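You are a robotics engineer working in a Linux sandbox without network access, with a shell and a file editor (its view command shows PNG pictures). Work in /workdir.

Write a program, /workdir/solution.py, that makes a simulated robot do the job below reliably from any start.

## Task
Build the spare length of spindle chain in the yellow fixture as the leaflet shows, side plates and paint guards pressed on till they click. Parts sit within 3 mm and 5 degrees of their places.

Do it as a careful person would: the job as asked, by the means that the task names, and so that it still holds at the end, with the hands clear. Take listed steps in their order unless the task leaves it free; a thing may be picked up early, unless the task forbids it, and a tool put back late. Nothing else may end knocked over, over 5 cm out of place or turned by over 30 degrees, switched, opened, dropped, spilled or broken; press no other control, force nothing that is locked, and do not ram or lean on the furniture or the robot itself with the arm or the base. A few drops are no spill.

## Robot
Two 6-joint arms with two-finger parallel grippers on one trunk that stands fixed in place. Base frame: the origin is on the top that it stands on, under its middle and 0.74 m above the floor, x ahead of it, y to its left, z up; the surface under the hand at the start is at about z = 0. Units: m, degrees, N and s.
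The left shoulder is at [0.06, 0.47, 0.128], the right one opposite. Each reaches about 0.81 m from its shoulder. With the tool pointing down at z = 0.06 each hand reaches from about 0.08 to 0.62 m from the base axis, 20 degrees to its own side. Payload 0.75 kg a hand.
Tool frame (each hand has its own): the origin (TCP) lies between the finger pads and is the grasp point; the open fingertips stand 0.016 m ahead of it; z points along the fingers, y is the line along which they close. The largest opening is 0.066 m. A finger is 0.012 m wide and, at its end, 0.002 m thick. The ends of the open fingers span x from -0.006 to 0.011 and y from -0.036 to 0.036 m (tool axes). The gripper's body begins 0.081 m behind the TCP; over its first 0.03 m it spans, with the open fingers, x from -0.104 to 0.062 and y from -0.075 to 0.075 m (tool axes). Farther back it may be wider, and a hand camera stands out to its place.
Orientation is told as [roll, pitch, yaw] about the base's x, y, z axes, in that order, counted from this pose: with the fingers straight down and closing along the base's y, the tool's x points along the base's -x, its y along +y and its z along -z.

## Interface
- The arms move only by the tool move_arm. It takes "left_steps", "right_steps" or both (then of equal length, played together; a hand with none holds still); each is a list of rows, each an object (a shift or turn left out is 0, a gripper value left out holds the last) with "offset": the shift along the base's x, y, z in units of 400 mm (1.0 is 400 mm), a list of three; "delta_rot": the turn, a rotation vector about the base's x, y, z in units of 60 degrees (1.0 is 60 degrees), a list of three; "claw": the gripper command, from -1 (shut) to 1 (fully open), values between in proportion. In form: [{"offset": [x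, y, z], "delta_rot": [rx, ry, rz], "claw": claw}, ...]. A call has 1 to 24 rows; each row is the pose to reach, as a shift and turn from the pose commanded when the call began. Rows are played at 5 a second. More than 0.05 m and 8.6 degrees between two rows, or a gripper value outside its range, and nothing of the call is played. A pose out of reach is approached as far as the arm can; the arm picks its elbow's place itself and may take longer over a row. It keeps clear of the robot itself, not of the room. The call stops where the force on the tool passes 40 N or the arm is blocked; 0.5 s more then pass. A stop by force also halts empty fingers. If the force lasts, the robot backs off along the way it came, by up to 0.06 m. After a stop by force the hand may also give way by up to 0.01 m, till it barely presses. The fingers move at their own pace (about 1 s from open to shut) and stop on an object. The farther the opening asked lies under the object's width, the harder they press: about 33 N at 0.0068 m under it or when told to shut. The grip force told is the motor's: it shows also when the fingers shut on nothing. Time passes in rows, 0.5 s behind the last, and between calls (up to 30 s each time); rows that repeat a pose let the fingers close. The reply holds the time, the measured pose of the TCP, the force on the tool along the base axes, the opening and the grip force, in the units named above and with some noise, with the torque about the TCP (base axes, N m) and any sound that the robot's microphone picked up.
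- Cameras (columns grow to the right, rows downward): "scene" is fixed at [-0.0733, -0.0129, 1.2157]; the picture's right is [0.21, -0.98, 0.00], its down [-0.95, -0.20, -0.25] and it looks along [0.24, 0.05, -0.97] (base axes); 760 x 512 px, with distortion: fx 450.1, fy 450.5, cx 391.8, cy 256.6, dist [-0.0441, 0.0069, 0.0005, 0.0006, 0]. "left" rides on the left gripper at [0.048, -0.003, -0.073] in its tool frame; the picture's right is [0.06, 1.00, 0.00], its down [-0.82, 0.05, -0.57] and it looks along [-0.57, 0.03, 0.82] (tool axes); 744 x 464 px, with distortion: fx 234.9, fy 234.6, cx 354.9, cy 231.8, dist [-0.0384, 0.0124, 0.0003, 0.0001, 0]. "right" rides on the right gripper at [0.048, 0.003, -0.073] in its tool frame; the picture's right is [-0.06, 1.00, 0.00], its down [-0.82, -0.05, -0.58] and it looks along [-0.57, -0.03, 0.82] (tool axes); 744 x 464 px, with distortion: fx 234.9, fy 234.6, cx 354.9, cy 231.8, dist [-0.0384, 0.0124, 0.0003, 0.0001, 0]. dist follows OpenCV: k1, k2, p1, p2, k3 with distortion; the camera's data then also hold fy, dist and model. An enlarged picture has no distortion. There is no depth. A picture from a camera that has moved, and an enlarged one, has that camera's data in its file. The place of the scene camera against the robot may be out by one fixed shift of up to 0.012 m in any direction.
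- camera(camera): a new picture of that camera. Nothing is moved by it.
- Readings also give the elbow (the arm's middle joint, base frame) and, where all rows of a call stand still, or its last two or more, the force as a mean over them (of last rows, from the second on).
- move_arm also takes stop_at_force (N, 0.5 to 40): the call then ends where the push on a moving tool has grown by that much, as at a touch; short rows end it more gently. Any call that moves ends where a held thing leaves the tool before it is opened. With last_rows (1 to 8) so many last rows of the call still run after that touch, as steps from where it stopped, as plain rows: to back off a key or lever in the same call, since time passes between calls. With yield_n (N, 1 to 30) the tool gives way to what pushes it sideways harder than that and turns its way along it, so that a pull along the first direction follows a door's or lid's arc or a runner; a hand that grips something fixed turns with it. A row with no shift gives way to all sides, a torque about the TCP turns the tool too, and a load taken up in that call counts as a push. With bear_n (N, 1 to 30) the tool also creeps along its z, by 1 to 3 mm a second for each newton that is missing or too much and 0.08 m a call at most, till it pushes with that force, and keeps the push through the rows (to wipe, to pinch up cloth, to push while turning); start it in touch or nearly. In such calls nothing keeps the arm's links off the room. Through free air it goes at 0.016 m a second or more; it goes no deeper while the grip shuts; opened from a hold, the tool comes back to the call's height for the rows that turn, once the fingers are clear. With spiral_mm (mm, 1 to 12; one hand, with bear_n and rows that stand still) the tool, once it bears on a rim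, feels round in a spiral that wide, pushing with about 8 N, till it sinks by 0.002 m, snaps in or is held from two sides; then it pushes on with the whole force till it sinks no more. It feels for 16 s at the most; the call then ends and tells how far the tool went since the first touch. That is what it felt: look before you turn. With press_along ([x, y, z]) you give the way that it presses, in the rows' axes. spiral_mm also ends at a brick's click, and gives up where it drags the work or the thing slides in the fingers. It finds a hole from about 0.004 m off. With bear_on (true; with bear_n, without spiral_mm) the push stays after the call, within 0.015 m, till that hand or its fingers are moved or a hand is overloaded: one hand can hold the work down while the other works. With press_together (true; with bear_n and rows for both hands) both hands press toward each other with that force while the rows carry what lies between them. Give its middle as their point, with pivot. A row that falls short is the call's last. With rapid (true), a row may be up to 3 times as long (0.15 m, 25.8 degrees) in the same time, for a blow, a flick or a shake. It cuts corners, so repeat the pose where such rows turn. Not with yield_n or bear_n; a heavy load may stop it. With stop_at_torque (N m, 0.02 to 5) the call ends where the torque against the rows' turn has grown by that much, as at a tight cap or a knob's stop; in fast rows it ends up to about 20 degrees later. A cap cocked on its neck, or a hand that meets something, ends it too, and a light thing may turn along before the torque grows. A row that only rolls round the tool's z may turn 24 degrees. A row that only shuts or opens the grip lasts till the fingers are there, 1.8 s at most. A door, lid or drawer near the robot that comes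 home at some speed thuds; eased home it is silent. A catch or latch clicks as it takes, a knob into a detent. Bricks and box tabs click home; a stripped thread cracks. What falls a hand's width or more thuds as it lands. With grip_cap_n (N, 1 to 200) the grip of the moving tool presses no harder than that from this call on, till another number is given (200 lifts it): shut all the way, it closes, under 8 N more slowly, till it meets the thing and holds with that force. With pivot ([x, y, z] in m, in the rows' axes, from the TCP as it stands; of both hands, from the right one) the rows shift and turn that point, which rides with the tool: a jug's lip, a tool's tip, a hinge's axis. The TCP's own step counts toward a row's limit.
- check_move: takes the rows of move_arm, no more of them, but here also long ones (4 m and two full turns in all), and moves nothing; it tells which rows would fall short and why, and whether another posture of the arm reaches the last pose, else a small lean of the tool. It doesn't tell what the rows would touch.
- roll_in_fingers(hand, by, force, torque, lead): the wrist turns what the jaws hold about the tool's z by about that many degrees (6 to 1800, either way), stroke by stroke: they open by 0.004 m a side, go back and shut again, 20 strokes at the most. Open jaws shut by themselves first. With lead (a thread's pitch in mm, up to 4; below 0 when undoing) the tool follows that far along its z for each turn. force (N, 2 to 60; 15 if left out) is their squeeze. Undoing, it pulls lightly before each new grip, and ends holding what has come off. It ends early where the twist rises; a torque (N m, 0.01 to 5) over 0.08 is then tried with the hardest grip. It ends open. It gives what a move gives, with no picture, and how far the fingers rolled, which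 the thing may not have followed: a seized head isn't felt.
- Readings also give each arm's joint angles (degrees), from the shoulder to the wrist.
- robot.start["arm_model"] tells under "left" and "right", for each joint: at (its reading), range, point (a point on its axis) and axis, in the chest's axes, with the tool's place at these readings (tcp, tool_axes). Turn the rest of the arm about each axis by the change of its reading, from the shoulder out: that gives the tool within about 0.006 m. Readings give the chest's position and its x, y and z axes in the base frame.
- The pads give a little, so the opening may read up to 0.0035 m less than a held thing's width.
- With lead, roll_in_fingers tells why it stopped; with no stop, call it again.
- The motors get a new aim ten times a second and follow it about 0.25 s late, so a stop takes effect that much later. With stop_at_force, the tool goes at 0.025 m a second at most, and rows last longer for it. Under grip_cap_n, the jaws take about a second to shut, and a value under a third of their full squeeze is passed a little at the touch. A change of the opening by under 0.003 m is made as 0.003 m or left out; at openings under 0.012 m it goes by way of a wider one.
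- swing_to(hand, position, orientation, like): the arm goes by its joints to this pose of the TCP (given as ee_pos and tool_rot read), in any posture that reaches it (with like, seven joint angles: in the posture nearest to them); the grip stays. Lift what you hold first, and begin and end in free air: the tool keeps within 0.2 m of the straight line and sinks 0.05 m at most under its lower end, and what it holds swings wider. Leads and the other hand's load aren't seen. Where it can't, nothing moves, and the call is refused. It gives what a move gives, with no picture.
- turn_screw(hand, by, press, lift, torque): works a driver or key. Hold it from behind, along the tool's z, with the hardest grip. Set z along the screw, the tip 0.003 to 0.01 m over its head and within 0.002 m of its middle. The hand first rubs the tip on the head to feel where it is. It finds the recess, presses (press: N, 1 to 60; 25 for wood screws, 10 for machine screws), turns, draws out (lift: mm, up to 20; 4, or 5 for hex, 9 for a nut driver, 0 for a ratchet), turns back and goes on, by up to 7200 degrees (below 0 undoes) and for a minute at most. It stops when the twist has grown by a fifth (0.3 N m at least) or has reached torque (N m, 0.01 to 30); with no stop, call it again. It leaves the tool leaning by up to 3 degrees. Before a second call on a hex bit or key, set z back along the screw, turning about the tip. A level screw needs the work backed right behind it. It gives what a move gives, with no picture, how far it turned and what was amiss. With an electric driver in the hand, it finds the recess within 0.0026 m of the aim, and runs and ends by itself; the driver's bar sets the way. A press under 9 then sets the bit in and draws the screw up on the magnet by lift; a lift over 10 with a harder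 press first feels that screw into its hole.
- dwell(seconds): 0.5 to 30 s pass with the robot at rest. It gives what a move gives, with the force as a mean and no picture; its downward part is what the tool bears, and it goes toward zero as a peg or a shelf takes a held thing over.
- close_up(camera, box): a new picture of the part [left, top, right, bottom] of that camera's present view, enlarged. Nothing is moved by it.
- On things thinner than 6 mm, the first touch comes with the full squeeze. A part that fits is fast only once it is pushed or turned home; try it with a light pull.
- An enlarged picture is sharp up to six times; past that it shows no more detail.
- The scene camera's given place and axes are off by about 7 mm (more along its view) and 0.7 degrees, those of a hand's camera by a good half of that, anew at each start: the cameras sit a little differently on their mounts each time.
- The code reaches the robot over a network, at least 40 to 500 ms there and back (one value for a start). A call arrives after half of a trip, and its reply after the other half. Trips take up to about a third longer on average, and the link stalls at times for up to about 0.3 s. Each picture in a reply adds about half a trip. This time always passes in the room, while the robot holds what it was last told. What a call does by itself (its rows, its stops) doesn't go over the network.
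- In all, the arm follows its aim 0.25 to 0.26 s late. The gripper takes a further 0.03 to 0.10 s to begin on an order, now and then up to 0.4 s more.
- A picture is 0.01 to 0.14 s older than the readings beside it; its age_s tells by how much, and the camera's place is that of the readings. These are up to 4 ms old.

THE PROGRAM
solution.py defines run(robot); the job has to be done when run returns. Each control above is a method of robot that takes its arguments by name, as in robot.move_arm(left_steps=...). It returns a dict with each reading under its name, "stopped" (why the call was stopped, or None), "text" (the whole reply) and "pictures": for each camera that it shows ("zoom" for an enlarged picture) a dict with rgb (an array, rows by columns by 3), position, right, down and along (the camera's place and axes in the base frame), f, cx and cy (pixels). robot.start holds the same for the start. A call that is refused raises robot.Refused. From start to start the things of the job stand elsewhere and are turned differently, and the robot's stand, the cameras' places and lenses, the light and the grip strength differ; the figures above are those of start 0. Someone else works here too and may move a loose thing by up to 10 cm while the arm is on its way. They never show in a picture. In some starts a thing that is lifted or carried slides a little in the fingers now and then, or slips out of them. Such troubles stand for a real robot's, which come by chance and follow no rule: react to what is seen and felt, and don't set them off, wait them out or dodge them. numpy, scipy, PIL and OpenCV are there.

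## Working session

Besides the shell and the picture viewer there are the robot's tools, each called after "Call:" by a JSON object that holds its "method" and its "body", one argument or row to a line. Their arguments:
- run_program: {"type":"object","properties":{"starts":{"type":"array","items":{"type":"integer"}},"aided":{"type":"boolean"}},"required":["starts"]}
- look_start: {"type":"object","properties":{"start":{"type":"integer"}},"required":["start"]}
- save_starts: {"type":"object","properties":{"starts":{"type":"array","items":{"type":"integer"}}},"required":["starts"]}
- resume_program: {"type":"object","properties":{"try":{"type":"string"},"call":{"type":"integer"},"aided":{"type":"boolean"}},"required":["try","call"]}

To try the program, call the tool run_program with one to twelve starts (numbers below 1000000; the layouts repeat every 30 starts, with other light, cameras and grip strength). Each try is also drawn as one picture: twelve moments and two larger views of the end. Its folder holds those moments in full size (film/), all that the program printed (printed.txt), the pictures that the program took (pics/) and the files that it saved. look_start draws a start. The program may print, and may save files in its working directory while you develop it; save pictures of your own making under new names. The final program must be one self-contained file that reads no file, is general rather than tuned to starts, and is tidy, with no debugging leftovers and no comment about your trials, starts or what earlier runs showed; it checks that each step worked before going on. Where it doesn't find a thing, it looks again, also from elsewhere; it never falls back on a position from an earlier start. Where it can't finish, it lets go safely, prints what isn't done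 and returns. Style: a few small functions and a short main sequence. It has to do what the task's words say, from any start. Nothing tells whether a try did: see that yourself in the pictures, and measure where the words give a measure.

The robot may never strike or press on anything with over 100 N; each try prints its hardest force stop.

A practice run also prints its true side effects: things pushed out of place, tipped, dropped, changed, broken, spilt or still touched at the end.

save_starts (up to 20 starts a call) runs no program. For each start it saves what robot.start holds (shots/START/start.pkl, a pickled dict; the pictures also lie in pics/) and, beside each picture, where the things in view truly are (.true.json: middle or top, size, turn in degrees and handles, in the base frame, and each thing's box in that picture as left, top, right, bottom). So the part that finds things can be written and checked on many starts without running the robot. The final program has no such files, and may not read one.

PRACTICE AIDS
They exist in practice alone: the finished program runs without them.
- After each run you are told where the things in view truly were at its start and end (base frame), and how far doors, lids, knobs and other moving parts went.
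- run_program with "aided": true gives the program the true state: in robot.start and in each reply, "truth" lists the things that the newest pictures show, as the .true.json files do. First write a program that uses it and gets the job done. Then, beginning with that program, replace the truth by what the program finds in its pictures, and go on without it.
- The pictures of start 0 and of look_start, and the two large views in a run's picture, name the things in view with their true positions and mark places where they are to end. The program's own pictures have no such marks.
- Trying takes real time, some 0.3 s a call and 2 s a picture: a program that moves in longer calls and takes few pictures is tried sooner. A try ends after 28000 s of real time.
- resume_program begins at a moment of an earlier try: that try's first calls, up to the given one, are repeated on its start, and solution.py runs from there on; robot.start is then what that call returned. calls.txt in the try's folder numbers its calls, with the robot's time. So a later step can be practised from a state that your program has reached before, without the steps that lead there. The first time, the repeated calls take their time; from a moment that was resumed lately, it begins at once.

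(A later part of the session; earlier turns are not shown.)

```bash
cd /workdir && cat src/b_parts.py src/i_set.py
```

```text
from b_kin import *
# ---------------------------------------------------------------- the things of the job


def finger_solids(gap):
    """The fingers as the hand's camera sees them, in the tool's frame."""
    tip = [(x, y, 16) for x in (-3, 7) for y in (0, 1.6)]
    waist = [(-13.7, 2.9, -15), (12.8, 2.9, -15), (-13.7, 12, -15), (12.8, 16, -15)]
    root = [(-25, 4, -70), (-25, 24, -70), (18, 4, -70), (28, 5, -48), (28, 23, -48), (20, 24, -70)]
    return [Solid([(x, s * (gap / 2 / MM + y), z) for x, y, z in points], tone)
            for points, tone in ((tip + waist, DARK), (waist + root, None)) for s in (-1, 1)]


class Hold:
    """A way to hold a part.

    The fingers close on the contact point, which lies depth behind their tips, along the part's y turned
    by closing. tilt turns the tool about that line; a positive one brings the camera down. For a flat
    part the tips sink farther, till they touch what it lies on."""

    def __init__(self, contact, closing, width, depth, tilt, cost, sink=0):
        self.contact, self.width, self.cost, self.sink = np.multiply(contact, MM), width * MM, cost, sink * MM
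        self.opening = self.width + 9 * MM
        self.tool = pose(self.contact, np.multiply(closing, DEG)) @ pose(turn=-tilt * DEG * Y) @ DOWN @ pose((-2 * MM, 0, (depth - 16) * MM))


def grips(contact, closing, width, depth, tilts, cost=0.0, sink=0):
    """Holds with these tilts, of which the first is liked best."""
    return [Hold(contact, closing, width, depth, tilt, cost + ((tilt - tilts[0]) / 30) ** 2, sink) for tilt in tilts]


def presses(contact, closings, tilts):
    """Poses in which the lowest edge of the shut fingertips meets the contact point."""
    return np.array([Hold(contact, closing * Z, 0, 0, tilt, 0).tool @ pose(-4 * MM * np.sign(tilt) * X) for closing in closings for tilt in tilts])


class Kind:
    """A sort of thing.

    boxes stand for it in collision checks: middle, half sizes and rounding in mm. rests are the poses in
    which it can be on the table, the handiest first, and turns the moves that leave it looking the same. holds serve to set
    it in, spare holds only to move it, and presses are poses of the shut fingers that click it home.
    rise is how far above a hold the fingers are clear of it."""

    def __init__(self, name, tone, solids, boxes, rests=(np.eye(4),), turns=spins(2), holds=(), spare=(), presses=None):
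        self.name, self.tone, self.solids, self.boxes = name, tone, solids, np.array(boxes) * MM
        self.rests, self.turns, self.holds, self.spare, self.presses = rests, turns, list(holds), list(spare), presses
        self.shades = {DARK: (1, 0, 0), YELLOW: (0, 0, 1)}.get(tone, (0, 1, name in ('tray', 'leaflet')))
        self.points = np.concatenate([solid.points for solid in solids])
        self.middle = (self.points.min(0) + self.points.max(0)) / 2
        self.rise = 0.08 if self.points[:, 2].max() > 0.1 else 0.045


def lying(height, lean=0.0):
    """The rest of a part on its side, its foot's middle at the height and its top lower by the lean."""
    return pose(height * MM * Z, (90 + lean) * DEG * X)


def pin(u, top):
    return lathe([(3.5, 3.1), (3.5, top - 2.5), (2.25, top)], CHROME, (u, 0))


ENDS = (-17.5, 17.5)
PLATE_BOX = (0, 0, 1.5, 24, 6.5, 0, 1.5)
TILTS = (0, 10, -10, 20, -20, 30, -30, 40, -40, 50, -50, 60, -60)
SPINDLE_TILTS, STEEP_TILTS = (20, 10, 0, 30), np.array([50, 60, 40, 70, 80, 90])

PIN_LINK = Kind(
    'pin link', DARK, link_plate(0, 3, DARK) + [pin(u, 46) for u in ENDS],
    [PLATE_BOX] + [(u, 0, 23, 0, 0, 19.5, 3.5) for u in ENDS], (np.eye(4), lying(8, 6)),
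    holds=grips((0, 0, 16), 90 * Z, 42, 5, TILTS),
    spare=[hold for a in (0, 45, -45) for hold in grips((17.5, 0, 30), a * Z, 7, 6, TILTS, 1)]
    + [hold for tilts in ((57, 62, 52), (-48, -44)) for hold in grips((0, 0, 30), 90 * Z, 42, 0, tilts, 1, 4)]
    + [hold for u, width in ((0, 42), (17.5, 7)) for side in (96, -96)
       for hold in grips((u, 0, 22), 90 * Z, width, 2, np.add(TILTS[:7], side), 1 + u / 20, 4)])
ROLLER_LINK = Kind(
    'roller link', DARK, link_plate(0, 3, DARK) + link_plate(15, 18, DARK) + [block((-14, 14), (-5, 5), (3, 15), DARK)]
    + [lathe([(7.9, 3), (7.9, 15)], DARK, (u, 0)) for u in ENDS] + [disc(4.7, 18, CHROME, (u, 0)) for u in ENDS],
    [(0, 0, 9, 22, 4.5, 5.5, 3.5)], (np.eye(4), lying(8)), np.r_[spins(2), spins(2) @ pose(18 * MM * Z, np.pi * X)],
    holds=grips((0, 0, 16.5), 0 * Z, 11, 8, TILTS[:5]) + grips((0, 0, 12), 90 * Z, 51, 6, TILTS, 0.3),
    spare=[hold for a in (0, 22, -22) for hold in grips((17.5, 0, 12), a * Z, 16, 6, TILTS, 1)]
    + [hold for tilts in ((50, 54, 46), (90, 80, 70)) for hold in grips((0, 0, 11), 90 * Z, 51, 3, tilts, 1, 2)]
    + [hold for u in (0, 17.5) for hold in grips((u, 0, 9), 90 * X, 18, 2, TILTS[:7], 1 + u / 20, 2)])
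SIDE_PLATE = Kind(
    'side plate', YELLOW, link_plate(0, 3, YELLOW) + [disc(3.8, 3, GREY, (u, 0)) for u in ENDS], [PLATE_BOX], (np.eye(4), lying(8, -20)),
    holds=grips((0, 0, 1.5), 0 * Z, 11, 7, TILTS[:9]) + grips((0, 0, 1.5), 90 * Z, 51, 4, TILTS[:9], 1.5)
    + grips((0, 0, 1.5), 0 * Z, 11, -1, TILTS[:5], 2, 5) + grips((0, 0, 1.5), 90 * Z, 51, -1, TILTS[:5], 2.5, 5),
    spare=grips((0, 0, 1.5), 0 * Z, 11, -1, TILTS[5:9], 3, 5) + [Hold((17.5, 0, 1.5), a * Z, 16, -1, 0, 3, 5) for a in (0, 22, -22)]
    + [hold for z in (1.5, 4.5) for side in (70, -70) for hold in grips((0, 0, z), 90 * Z, 51, 1, np.add(TILTS[:5], side), 1 + z / 5, 2)],
    presses=presses((0, 0, 3), range(0, 180, 15), TILTS[:5]))
ON_END = [pose(26 * MM * Z, 103 * DEG * Y)]
BLACK_SPINDLE = Kind(
    'black spindle', DARK, [lathe(profile, DARK) for profile in ([(7, 0), (7, 22)], [(5.5, 22), (5.5, 117)], [(4, 117), (4, 131.3), (3, 133)])],
    [(0, 0, 11, 0, 0, 5, 7), (0, 0, 66, 0, 0, 62, 5.5)], (np.eye(4), lying(7, 0.9)), spins(24),
    holds=grips((0, 0, 92), 0 * Z, 11, 8, SPINDLE_TILTS) + grips((0, 0, 107), 0 * Z, 11, 8, SPINDLE_TILTS, 0.7)
    + grips((0, 0, 72), 0 * Z, 11, 8, (40,), 2),
    spare=[hold for side in (1, -1) for hold in grips((0, 0, 72), 0 * Z, 11, 3, side * STEEP_TILTS, 1, 3)])
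SILVER_SPINDLE = Kind(
    'silver spindle', CHROME,
    [lathe([(r, a), (r, b)], CHROME) for r, a, b in ((7, 0, 22), (5.5, 22, 33), (9.5, 33, 53), (5.5, 53, 125), (3.5, 125, 157))],
    [(0, 0, 11, 0, 0, 5, 7), (0, 0, 43, 0, 0, 3, 9.7), (0, 0, 78, 0, 0, 75, 5.5)], (np.eye(4), lying(12.3, 3.1)), spins(24),
    holds=grips((0, 0, 100), 0 * Z, 11, 8, SPINDLE_TILTS) + grips((0, 0, 115), 0 * Z, 11, 8, SPINDLE_TILTS, 0.7)
    + grips((0, 0, 72), 0 * Z, 11, 8, (40,), 2),
    spare=[hold for side in (1, -1) for hold in grips((0, 0, 72), 0 * Z, 11, 3, side * STEEP_TILTS, 1, 3)])
GUARD = Kind(
    'paint guard', LIGHT, [lathe([(9.3, 0), (10, 0.7), (10, 22), (7, 25)], LIGHT), lathe([(7, 25), (6, 41), (5, 42)], LIGHT)],
    [(0, 0, 11, 0, 0, 3, 10.3), (0, 0, 32, 0, 0, 4, 7)], (lying(10), np.eye(4)), spins(24),
    holds=grips((0, 0, 14), 0 * Z, 20, 7, (50, 45, 55, 40, 60, 30, 70)) + grips((0, 0, 14), 0 * Z, 20, 7, (-45, -40, -50, -35), 1),
    spare=[hold for z, width, cost in ((13, 20, 0), (4, 20, 0.6), (33, 13, 0.9)) for side in (90, -90)
           for hold in grips((0, 0, z), 0 * Z, width, 5, np.add(TILTS, side), cost)]
    + [Hold((x, 0, 21), side * X, 42, 3, 0, 1 + abs(x) / 4) for x in (0, 4, -4) for side in (90, -90)],
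    presses=presses((0, 0, 42), [0], TILTS[:7]))
SPINDLES = (BLACK_SPINDLE, SILVER_SPINDLE)

# A step of the leaflet, in mm: the places along the fixture, the height of the part's foot there, how far
# it slides down, how closely it must be aimed, how high it may stay when let go, and by how many degrees it may lean.
Step = namedtuple('Step', 'kind places height entry aim proud lean')
BLACK_PLACES = (-17.5, 17.5, -87.5, 87.5)
LEAFLET_STEPS = [Step(PIN_LINK, (0, -70, 70), 12, 6, 0.45, 1.6, 2.2), Step(ROLLER_LINK, (-35, 35, -105, 105), 15, 43, 0.7, 4, 7),
                 Step(SIDE_PLATE, (0, -70, 70), 33, 25, 0.7, 5, 5), Step(SILVER_SPINDLE, (-52.5, 52.5), 36, 22, 0.8, 5, 5),
                 Step(BLACK_SPINDLE, BLACK_PLACES, 36, 22, 0.8, 5, 5), Step(GUARD, BLACK_PLACES, 154, 15, 1.0, 6, 7)]
NEEDED = {step.kind: len(step.places) for step in LEAFLET_STEPS}

FIXTURE = Kind(
    'fixture', YELLOW, [block((-149.3, 149.3), (-29.9, 29.9), (0, 12), YELLOW, 2)]
    + [block((-132.5, 132.5), (s * 8.4, s * 12.9), (10, 18), YELLOW, 1.2) for s in (-1, 1)]
    + [block((s * a, s * b), (-8.25, 8.25), (14.95, 15), GREY) for s in (-1, 1) for a, b in ((25.8, 44.2), (95.8, 132.5))]
    + [disc(4.55, 14, GREY, (u, v)) for u in (-139.4, 139.4) for v in (-20.9, 20.9)] + [pin(u, 36.2) for u in (-122.5, 122.5)],
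    [(0, 0, 6, 148, 28.5, 4.5, 1.5), (0, 0, 15, 131, 12, 1.5, 1.5)] + [(u, 0, 25, 0, 0, 8, 3.5) for u in (-122.5, 122.5)])
RACK_PEGS, TRAY_ROWS = np.arange(-125, 126, 50), (-46, 0, 46)
RACK = Kind('rack', LIGHT, [block((-149, 149), (-24.6, 24.6), (0, 10), LIGHT, 1.5)],
            [(0, 0, 5, 148, 24, 4, 1)] + [(u, 0, 20, 0, 0, 10, 3.5) for u in RACK_PEGS])
TRAY = Kind('tray', LIGHT, [block((-34, 34), (-62, 62), (0, 10), LIGHT, 1.5)]
            + [lathe([(6, 10), (6, 20)], None, (u, v)) for u in ENDS for v in TRAY_ROWS],
            [(0, 0, 5, 33, 61, 4, 1)] + [(u, v, 15, 0, 0, 4, 6) for u in ENDS for v in TRAY_ROWS])
LEAFLET = Kind('leaflet', LIGHT, [Solid([(x + d, y, z) for x, z in ((0, 3), (149, 260)) for y in (-210, 210) for d in (0, 2)], LIGHT)],
               [(50 + 0.577 * z, 0, z / 2 + 8, 50, 212, z / 2 + 8, 1) for z in range(0, 250, 20)], turns=spins(1))
STANDS = (RACK, TRAY, LEAFLET)
from h_take import *
# ---------------------------------------------------------------- setting a part in

NEAR_SEAT = np.array([(-50, -32, 0), (50, 32, 0), (-50, 32, 0), (50, -32, 0)]) * MM
# One picture tells least about distance, so later attempts aim nearer and farther, in units of a step's aim.
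AIMS_ALONG_VIEW = (0, 0, 1.5, -1.5, 3, -3, 0)
PUSHES = (7, 12, 17, 21, 25, 29, 33, 36, 39, 42, 46, 50)
TIPS = 16 * MM * Z


def built(cell, seat):
    """The solids of the fixture and of what sits in it, as seen from a seat."""
    things = [(FIXTURE, np.eye(4))] + [(thing.kind, thing.seat) for thing in cell.seated()]
    return [solid.at(inv(seat) @ T) for kind, T in things for solid in kind.solids]


def locate(cell, hand):
    """Learns more of the arm's errors from a wide picture of the fixture, and returns where that shows it."""
    view, cover = hand.look(), [(hand.held.kind.solids, hand.part())] if hand.held else []
    guesses = [cell.fixture.pose @ pose(along * X) for along in (0, -0.01, 0.01)]
    T, score, weight = best_fit([view], built(cell, np.eye(4)), guesses, [0.006] * 3 + [0.02] * 3, np.array([10, 5, 2.5]) * MM, cover)
    before = hand.tool()  #DEV
    note('locate', score, view=view, items=[(built(cell, np.eye(4)), T)], step=(apply(cell.fixture.pose @ inv(T), before[:3, 3]) - before[:3, 3]) / MM)  #DEV
    if score < 0.4:
        return cell.fixture.pose
    seen = inv(view.camera()) @ T
    cell.sight(view, T, weight)
    cell.calibrate(2)
    note('  moved', (hand.tool() - before)[:3, 3] / MM)  #DEV
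    return view.camera() @ seen


def find_seat(view, kind, solids, goal, cover):
    """Where a close view shows the seat that a wide one showed at the goal, which is trusted for distance and turn.

    A guard's seat is the tip of a spindle, which may lean."""
    ray = unit((goal - view.camera())[:3, 3])
    sight = pose(goal[:3, 3], unit(np.cross(Z, ray)) * np.arccos(ray[2]))
    spread = [2 * MM, 2 * MM, (0.15 if kind is PIN_LINK else 0.5) * MM] + [0.002] * 3
    goal, score, _ = fit([view], solids, goal, spread, np.array([6, 3, 1.5, 1]) * MM, cover, inv(goal) @ sight)
    if kind is GUARD:
        spindle = [solid.at(pose(-118 * MM * Z)) for solid in BLACK_SPINDLE.solids]
        tip, seen, _ = fit([view], spindle, goal, [2 * MM, 2 * MM, 0.5 * MM, 0.01, 0.01, 1e-4], np.array([8, 4, 2, 1]) * MM, cover)
        note('  tip', seen, six(inv(goal) @ tip))  #DEV
        goal = pose(tip[:3, 3] - goal[:3, 3]) @ goal if seen > 0.45 else goal
    note('  seat', score)  #DEV
    return goal


def measure(hand, solids, goal, widely=False):
    """Finds the held part in the fingers and returns the pose of its seat, both from one picture."""
    kind = hand.held.kind
    view = hand.look(np.r_[around(kind, hand.part(), (6 + 8 * widely) * MM), apply(goal, NEAR_SEAT)])
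    find_in_fingers(hand, view, [(solids, goal)], widely)
    seen = find_seat(view, kind, solids, goal, [(kind.solids, hand.part())])
    note('measure', view=view, items=[(kind, hand.part()), (solids, seen)], seat=six(inv(goal) @ seen), off=six(inv(seen) @ hand.part()))  #DEV
    return seen


def height(hand, goal):
    """How far the held part is above the goal, in mm."""
    return (hand.part() - goal)[2, 3] / MM


def fits_in(cell, hand, step, goal):
    """Whether the hand can bring what it holds down to the goal."""
    q = joints_for(hand.shoulder, raised(goal, np.array([0, step.entry + 6]) * MM) @ inv(hand.in_hand))
    return np.isfinite(strain(q)).all() and clearance(hand, cell.obstacles(hand), q, hand.gap).min() > -2 * MM


def line_up(cell, hand, step, seat):
    """Carries the held part over the seat, or over another if it no longer fits in there; returns that seat and where it is seen."""
    for _ in range(3):
        cell.move(hand, raised(cell.fixture.pose @ seat, max(step.kind.rise, (step.entry + 25) * MM)) @ inv(hand.in_hand))
        place = locate(cell, hand) @ seat
        measure(hand, built(cell, seat), place, widely=True)
        if fits_in(cell, hand, step, cell.fixture.pose @ seat):
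            return seat, place
        costs, goals = efforts(cell, hand, hand.held, cell.seats(step), inv(hand.in_hand), hand.gap + 9 * MM)
        note('OTHER SEAT', costs)  #DEV
        if costs.min() == np.inf:
            break
        seat = inv(cell.fixture.pose) @ goals[costs.argmin()]
    raise Trouble(f'a {step.kind.name} sits askew in the fingers')


def slide_down(hand, step, goal):
    """Lowers the part from just above its way in, gently at first."""
    hand.lift((step.entry - 7 - height(hand, goal)) * MM, 0.003)
    note('entered', off=six(inv(goal) @ hand.part()), F=hand.force())  #DEV
    if step.kind is PIN_LINK:
        if height(hand, goal) > 1.5:
            hand.feel_in()
            note('SPIRAL', off=six(inv(goal) @ hand.part()), F=hand.force())  #DEV
    elif height(hand, goal) < step.entry - 3:
        hand.lift((-3 - height(hand, goal)) * MM, 0.005, stop_at_force=12)
        note('down', off=six(inv(goal) @ hand.part()), F=hand.force(), stop=bool(hand.reply['stopped']))  #DEV


def set_in(cell, hand, step, goal):
    """Carries the held part to its seat, lowers it in by sight and lets go."""
    thing, seat, hand.clicked = hand.held, inv(cell.fixture.pose) @ goal, False
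    for along in AIMS_ALONG_VIEW:
        seat, place = line_up(cell, hand, step, seat)
        solids = built(cell, seat)
        hand.line(raised(place, (step.entry + 6) * MM) @ inv(hand.in_hand), 0.008)
        goal = measure(hand, solids, place)
        aside = along * step.aim * unit((goal - hand.camera(hand.read))[:3, 3] * (1, 1, 0)) + (step.entry + 2.5) * Z
        hand.settle(pose(aside * MM) @ goal @ inv(hand.in_hand), hand.in_hand[:3, 3], step.aim * MM)
        slide_down(hand, step, goal)
        goal = measure(hand, solids, place, widely=True)
        if height(hand, goal) < step.proud and norm((hand.part() - goal)[:2, 3]) < 4 * MM or hand.clicked:
            let_go(hand)
            return check_seated(cell, hand, thing, step, place, seat)
        note('RETRY')  #DEV
        hand.lift((step.entry + 25 - height(hand, goal)) * MM, 0.006)
    raise Trouble(f'a {step.kind.name} does not go in')


def check_seated(cell, hand, thing, step, place, seat):
    """Makes sure that the part which was let go sits in its place."""
    kind, solids, view = thing.kind, built(cell, seat), hand.look(around(thing.kind, place, 0.03))
    goal = find_seat(view, kind, solids, place, [(kind.solids, place)])
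    T, score, _ = fit([view], kind.solids, goal, [2 * MM] * 3 + [0.05] * 3, np.array([6, 3, 1.5, 1]) * MM, [(solids, goal)])
    if score < 0.4 and kind is not GUARD:
        T, score = fit_askew([view], kind, T, [(solids, goal)])
    off = inv(goal) @ T
    note('PLACED', kind.name, score, view=view, items=[(kind, T), (solids, goal)], off=six(off))  #DEV
    thing.pose = cell.fixture.pose @ seat @ off
    amiss = norm(off[:2, 3]) > 3 * MM or off[2, 3] > (3 + 3 * (kind is GUARD)) * MM or off[2, 2] < np.cos(step.lean * DEG)
    if not hand.clicked and (amiss if score > 0.3 else kind is not GUARD):
        if score < 0.4:
            cell.lose(thing)
        raise Trouble(f'a {kind.name} does not sit in its place')
    thing.pose, thing.seat, thing.loose = cell.fixture.pose @ seat, seat, kind.presses is not None and not hand.clicked


def plan_press(cell, thing):
    """The hand, and its pose on the thing, that can press it with the least strain."""
    tools, ways = (thing.kind.turns[:, None] @ thing.kind.presses).reshape(-1, 4, 4), []
    for hand in cell.hands:
        q = joints_for(hand.shoulder, raised(thing.pose @ tools, np.array([[0], [0.02]])))
        costs = strain(q).max(0) + norm(bend(q[0], 30), axis=1) / (3 * DEG) + 8 * norm(tools[:, :2, 2], axis=1)
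        costs += cell.doubt * RANDOM.uniform(0, 2, len(costs))
        ways += [(cost, hand, tool, q[:, k]) for k, (cost, tool) in enumerate(zip(costs, tools)) if cost < np.inf]
    for cost, hand, tool, q in sorted(ways, key=lambda way: way[0]):
        if clearance(hand, cell.obstacles(hand, thing, arms=False), q, 0).min() > 2.5 * MM:
            note('PRESS', thing.kind.name, hand.side, cost, q[0] / DEG, bend(q[0], 30) / DEG)  #DEV
            return hand, tool
    raise Trouble(f'no hand can press a {thing.kind.name}')


def push_till_click(hand, goal):
    """Pushes straight down from a touch at the goal, harder and harder, steering against any drift of the fingertips."""
    touch, q, aside = hand.aim, hand.joints(), np.zeros(3)

    def aims(forces, shifts):
        return joints_for(hand.shoulder, pose(shifts) @ chain(hand.shoulder, touch + bend(q, forces))[-1])

    for force in PUSHES:
        hand.follow(aims([force - 2, force, force], aside), stop_at_force=40)
        miss = hand.miss(goal, TIPS)
        note('push', force, miss=miss / MM, aside=aside / MM, F=hand.force(), heard=hand.reply.get('heard'), stop=bool(hand.reply['stopped']))  #DEV
        if hand.clicked or hand.aim is None or norm(miss) > 0.016:
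            break
        aside = aside - 0.5 * miss * (1, 1, 0)
    if hand.aim is not None:
        shares = np.array([0.6, 0.3, 0])
        hand.follow(aims(force * shares, np.outer(shares, aside)))


def press(cell, thing):
    """Presses a part down with the shut fingertips till it clicks."""
    hand, tool = plan_press(cell, thing)
    cell.move(hand, raised(thing.pose @ tool, 0.02), 0)
    locate(cell, hand)
    seen, others = Thing(thing.kind, thing.pose), [(other.kind.solids, other.pose) for other in cell.seated() if other is not thing]
    for widely, above in ((True, 8 * MM), (False, 2 * MM)):
        if not spot(hand, seen, widely, [3 * MM, 3 * MM, 2 * MM, 0.01, 0.01, 0.01], others) and widely:
            if cell.doubt > 0.5:
                cell.lose(thing)
            raise Trouble(f'a {thing.kind.name} is not seen in its place')
        hand.line(raised(seen.pose @ tool, above), 0.008)
    hand.clicked = False
    hand.settle(raised(seen.pose @ tool, 2 * MM), TIPS, 1.2 * MM)
    hand.lift(-4 * MM, 0.003)
    push_till_click(hand, seen.pose @ tool)
    hand.lift(0.022)
    thing.loose = not hand.clicked
    if thing.loose:
        raise Trouble(f'a {thing.kind.name} has not clicked')
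```

```bash
cd /workdir && cat dev/t67.py dev/t68.py dev/t69.py dev/t70.py dev/x12.py
```

```text
"""change detection data of run 024"""
import sys; sys.path.insert(0,'/workdir/dev')
from t59 import *
STARTS=[90,91,92,93,96,97,99,100,102,103,105,108]
def allcases(): return [(s,k) for s in STARTS for k,n in enumerate(nums(f'/workdir/runs/024_start{s}','survey')) if k and hasattr(undump(f'/workdir/runs/024_start{s}/survey{n}.pkl')[0],'drop')]
def load(s,k):
    d=f'/workdir/runs/024_start{s}'; N=nums(d,'survey')
    before,old=undump(f'{d}/survey{N[k-1]}.pkl'); cell,views=undump(f'{d}/survey{N[k]}.pkl'); u.restore(d,old); u.restore(d,views)
    for v in old: v.hand=cell.hands[v.hand.side=='right']
    kind,where=cell.drop; was=[c for n,c,t in truth(d,old,cell) if n==kind.name]
    now=[(c,t) for n,c,t in truth(d,views,cell) if n==kind.name and not any(norm(x.middle()-c)<.008 for x in cell.all(kind))]
    c,t=max(now,key=lambda x:min([norm(x[0]-w) for w in was]+[1]),default=(None,None))
    return cell,views,before,old,kind,where,c,t
def changes(view,old):
    P=TABLE[100:250:30,150:350:40].reshape(-1,3)+.01*Z
    P=apply(view.camera(),np.array([(x,y,1) for x in(-.6,0,.6) for y in(-.5,0,.5)]))-view.camera()[:3,3]; P=view.camera()[:3,3]+P*((.01-view.camera()[2,3])/P[:,2])[:,None]
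    H=cv2.findHomography(*(v.project(apply(inv(v.camera()),P)) for v in(old,view)))[0]
    new,was=np.log(view.colour),np.log(cv2.warpPerspective(old.colour,H,tuple(view.size),borderMode=cv2.BORDER_REPLICATE))
    was+=np.median(new-was,axis=(0,1)); K=np.ones((3,3),np.uint8)
    d=new-new.clip(cv2.erode(was,K),cv2.dilate(was,K)); L=d.mean(2)
    return np.max([norm(d-L[...,None],axis=2)/.055,L/.18,-L/.6],0).clip(0,1)**2
if __name__=='__main__':
    ims=[]
    for a in sys.argv[1:]:
        cell,views,before,old,kind,where,c,t=load(*map(int,a.split(':'))); print(a,kind.name,np.round(where*1000),None if c is None else np.round(c*1000),t and t['tilt'],[round(float(norm(v.joints-o.joints)/DEG),1) for v,o in zip(views,old)])
        for i in (0,2,6):
            ims.append((changes(views[i],old[i])*500).clip(0,255).astype(np.uint8)[...,None].repeat(3,2))
    u.grid(ims,3,500)
"""blobs from change maps; caches crops for the pose search"""
import sys; sys.path.insert(0,'/workdir/dev')
from t67 import *
def mask_of(view,things,grow=9):
    m,eye=np.zeros(view.size[::-1],np.uint8),inv(view.camera())
    for t in things:
        for s in t.kind.solids:
            p=apply(eye@t.pose,s.points)
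            if p[:,2].min()>.02: cv2.fillConvexPoly(m,cv2.convexHull(view.project(p).astype(np.int32)),1)
    return cv2.dilate(m,np.ones((grow,grow),np.uint8))
def residual(cell,before,view,old,kind):
    v=view.without(cell.things); ch=changes(view,old)
    m=mask_of(view,[t for t in cell.things+before.things if t.kind not in(FIXTURE,LEAFLET)])
    own=v.likeness@np.float32(kind.shades); r=ch*np.where(m,own,1)
    v.likeness=(r[...,None]*np.float32(kind.shades)).astype(np.float32); return v
def blobs(cell,vs,kind,count=4):
    H=np.arange(0,64,7)*MM; tops=[top_view(vs,h) for h in H]
    vol=np.array([cv2.GaussianBlur(t@np.float32(kind.shades)-t.min(2),(0,0),3) for t in tops])
    best=vol.max(0)*(TABLE[...,1]>cell.border-.04); out=[]
    for k in range(count):
        at=np.unravel_index(best.argmax(),best.shape); near=norm(TABLE-TABLE[at],axis=2)<.04
        w=np.maximum(vol[:,near]-best[at]/2,0); p=w.sum(0)@TABLE[near]/w.sum()+w.sum(1)@H/w.sum()*Z
        out.append((p,best[at])); best[near]=0
    return out
if __name__=='__main__':
    C=[c for c in allcases() if c not in [(90,6),(92,6),(96,6)] and not(c[0] in(100,102) and c[1]>2)][int(sys.argv[1])::2]
    for s,k in C:
        cell,views,before,old,kind,where,c,t=load(s,k)
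        if c is None: print(s,k,'no truth'); continue
        vs=[residual(cell,before,v,o,kind) for v,o in zip(views,old)]; B=blobs(cell,vs,kind)
        rank=[i for i,(p,q) in enumerate(B) if norm((p-c)[:2])<.03]
        print(f'{s}:{k}',kind.name[:4],'tilt',t['tilt'],'z%d'%(c[2]*1000),'flew %d'%(norm((c-where)[:2])*1000),'rank',rank[:1],*['%.2f'%q for p,q in B[:3]],np.round((B[rank[0]][0]-c)*1000).astype(int) if rank else '',flush=True)
        dump((cell,kind,where,c,t,B,vs,[v.likeness.astype(np.float16) for v in vs],[v.colour.astype(np.float16) for v in vs]),f'/tmp/blob_{s}_{k}.pkl')
"""pose search on cached blobs"""
import sys; sys.path.insert(0,'/workdir/dev')
from t67 import *
def cached(s,k):
    cell,kind,where,c,t,B,vs,L,C=undump(f'/tmp/blob_{s}_{k}.pkl')
    for v,l,col in zip(vs,L,C): v.likeness=l.astype(np.float32); v.colour=col.astype(np.float32)
    return cell,kind,where,c,t,B,vs
def overlap(views,kind,T,p):
    out=[]
    for v in views:
        eye=inv(v.camera()); m=np.zeros(v.size[::-1],np.uint8)
        for so in kind.solids: cv2.fillConvexPoly(m,cv2.convexHull((v.project(apply(eye@T,so.points))*8).astype(np.int32)),1,shift=3)
        q=apply(eye,p[None]); x,y=v.project(q)[0].astype(int); r=int(.04*v.f[0]/q[0,2]); w=np.s_[max(0,y-r):y+r,max(0,x-r):x+r]
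        L=v.likeness[w].max(2); out.append((L*m[w]).sum()/np.maximum(L,m[w]).sum())
    return np.mean(out)
def search(cell,vs,kind,p,N=300):
    near=sorted([v for v in vs if v.shows(apply(inv(v.camera()),p+.02*np.array([X,-X,Y,-Y]))).all()],key=lambda v:norm(v.camera()[:3,3]-p))[:4]
    ground=Obstacles(TOP+cell.standing()); balls=balls_of(kind,np.eye(4)); H=np.arange(-20,60,2)*MM
    def rooms(T,H): return ground.room(np.c_[apply(T,balls[:,:3]),balls[:,3]]+H[:,None,None]*(0,0,1,0))
    rests=np.array(kind.rests)[RANDOM.integers(len(kind.rests),size=N)]; rests[:,:3,3]=0
    S=pose(p+RANDOM.normal(0,.008,(N,3))*(1,1,0),np.outer(RANDOM.uniform(-np.pi,np.pi,N),Z))@pose(turn=RANDOM.normal(size=(N,3))*RANDOM.choice([0,.3,2],(N,1)))@rests@pose(-kind.middle)
    F=[]
    for T in S:
        T=raised(T,H[(rooms(T,H)>-2*MM).argmax()])
        T,score,_=fit(near,kind.solids,T,[8*MM,8*MM,4*MM,.2,.2,.3],np.array([12,7,3])*MM,(),level_frame(kind,T)); F.append((score,overlap(near,kind,T,p),agreement(near,kind,T),rooms(T,np.zeros(1))[0],T))
    out=[]
    for f in sorted(F,key=lambda f:-(f[0]+f[1]))[:25]:
        T=fit(near,kind.solids,f[-1],[5*MM]*3+[.2]*3,np.array([7,4,2])*MM,(),pose(kind.middle))[0]
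        good=[v for v in vs if v.shows(apply(inv(v.camera())@T,kind.points)).mean()>.3 and norm(v.camera()[:3,3]-T[:3,3])<2.2*v.camera()[2,3]]
        T,score,_=fit(good,kind.solids,T,[3*MM]*3+[.1]*3,np.array([5,3,2])*MM,cell.cover(),pose(kind.middle))
        if good: out.append((score,overlap(near,kind,T,p),agreement(good,kind,T,cell.cover()),rooms(T,np.zeros(1))[0],rooms(T,np.array([3*MM]))[0],T))
    return F,out
def verdict(kind,T,c,t):
    e=(apply(T,kind.middle)-c)*1000; tilt=np.degrees(np.arccos(T[2,2])); dt=min(abs(tilt-t['tilt']),abs(180-tilt-t['tilt']) if kind in(ROLLER_LINK,SIDE_PLATE) else 999)
    return norm(e[:2])<8 and abs(e[2])<4 and dt<12,e,dt
if __name__=='__main__':
    C=[tuple(map(int,a.split(':'))) for a in sys.argv[1:]] if ':' in sys.argv[1] else sorted(tuple(map(int,f[10:-4].split('_'))) for f in glob.glob('/tmp/blob_*.pkl'))[int(sys.argv[1])::2]
    for s,k in C:
        cell,kind,where,c,t,B,vs=cached(s,k); t0=time.time()
        P=[p for p,q in B if norm((p-c)[:2])<.03]
        if not P: continue
        F,R=search(cell,vs,kind,P[0])
        pickle.dump((kind.name,t,[(*f[:-1],*verdict(kind,f[-1],c,t)) for f in F],[(*f[:-1],*verdict(kind,f[-1],c,t)) for f in R],time.time()-t0),open(f'/tmp/res_{s}_{k}.pkl','wb'))
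import pickle,glob,numpy as np
D={f[9:-4]:pickle.load(open(f,'rb')) for f in sorted(glob.glob('/tmp/res_*.pkl'))}
print(len(D),'cases; time',np.mean([d[4] for d in D.values()]).round(),'none in stage 1:',[k for k,d in D.items() if not any(f[4] for f in d[2])],'none in stage 2:',[k for k,d in D.items() if not any(f[5] for f in d[3])])
for name,key in dict(edge=lambda f:f[0],iou=lambda f:f[1],ea=lambda f:f[0]+f[2],ei=lambda f:f[0]+f[1],eia=lambda f:f[0]+f[1]+f[2],e2i=lambda f:2*f[0]+f[1],
     eir=lambda f:f[0]+f[1]-30*max(0,f[3]-.001)-100*max(0,-f[4]-.001),e2ir=lambda f:2*f[0]+f[1]-40*max(0,f[3]-.001)-150*max(0,-f[4]-.001),eiar=lambda f:f[0]+f[1]+f[2]-40*max(0,f[3]-.001)-150*max(0,-f[4]-.001)).items():
    bad=[k for k,d in D.items() if not max(d[3],key=key)[5]]; print(name,len(bad),*bad)

# ---- data run: own forced drops at random moments, each followed by a look from the first survey's viewpoints
START = int(os.getcwd().split('start')[-1]) if 'start' in os.getcwd() else 0
LUCK = np.random.default_rng(START)
def drop_one(cell, step):
    plan = best_plan(cell, cell.free(step.kind), cell.seats(step), step.kind.holds + step.kind.spare * (step.kind is GUARD))
    if not plan.hand: return
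    take(cell, plan); hand = plan.hand; mode = LUCK.random()
    goal = raised(plan.goal, max(step.kind.rise, (step.entry + 25) * MM)) @ inv(hand.in_hand)
    cell.rest(cell.other(hand))
    path = find_path(hand, cell.obstacles(hand), joints_for(hand.shoulder, goal), hand.gap, balls_of(step.kind, hand.in_hand))
    share = 1 if mode < 0.25 else LUCK.uniform(0.45, 0.9) if mode < 0.6 else LUCK.uniform(0, 0.5)
    k = max(1, int(share * len(path))); hand.play(path[:k])
    if mode < 0.25: hand.line(raised(plan.goal, (step.entry + 6) * MM) @ pose(LUCK.uniform(-0.004, 0.004, 3) * (1, 1, 0), LUCK.normal(size=3) * 0.05) @ inv(hand.in_hand), 0.008)
    where = apply(hand.part(), step.kind.middle); gap = hand.gap + 5 * MM
    if k < len(path) - 1: hand.play(path[k:k + 5], gap)
    else: hand.set_gap(gap)
    cell.lose(hand.held); hand.held = None; hand.lift(0.03)
    note('DROP', step.kind.name, share, where * 1000)
    recover(cell)
    views = [view for h in cell.hands for view in look_over(cell, h, 0)]
    cell.drop = (step.kind, where); dump((cell, views), 'survey%d.pkl' % cell.hands[0].robot.n)
def _run(robot):
    robot = start(robot); cell = Cell(robot); S = LEAFLET_STEPS
    survey(cell)
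    for step in (None, S[0], S[1], S[2], S[0], S[1], S[2] if START % 2 else S[5]):
        try:
            if step: drop_one(cell, step)
            else:
                plan = best_plan(cell, cell.free(PIN_LINK), cell.seats(S[0])[START % 3:][:1], PIN_LINK.holds); take(cell, plan); set_in(cell, plan.hand, S[0], plan.goal)
        except Trouble as t:
            note('TROUBLE', t); recover(cell)
    recover(cell)
```

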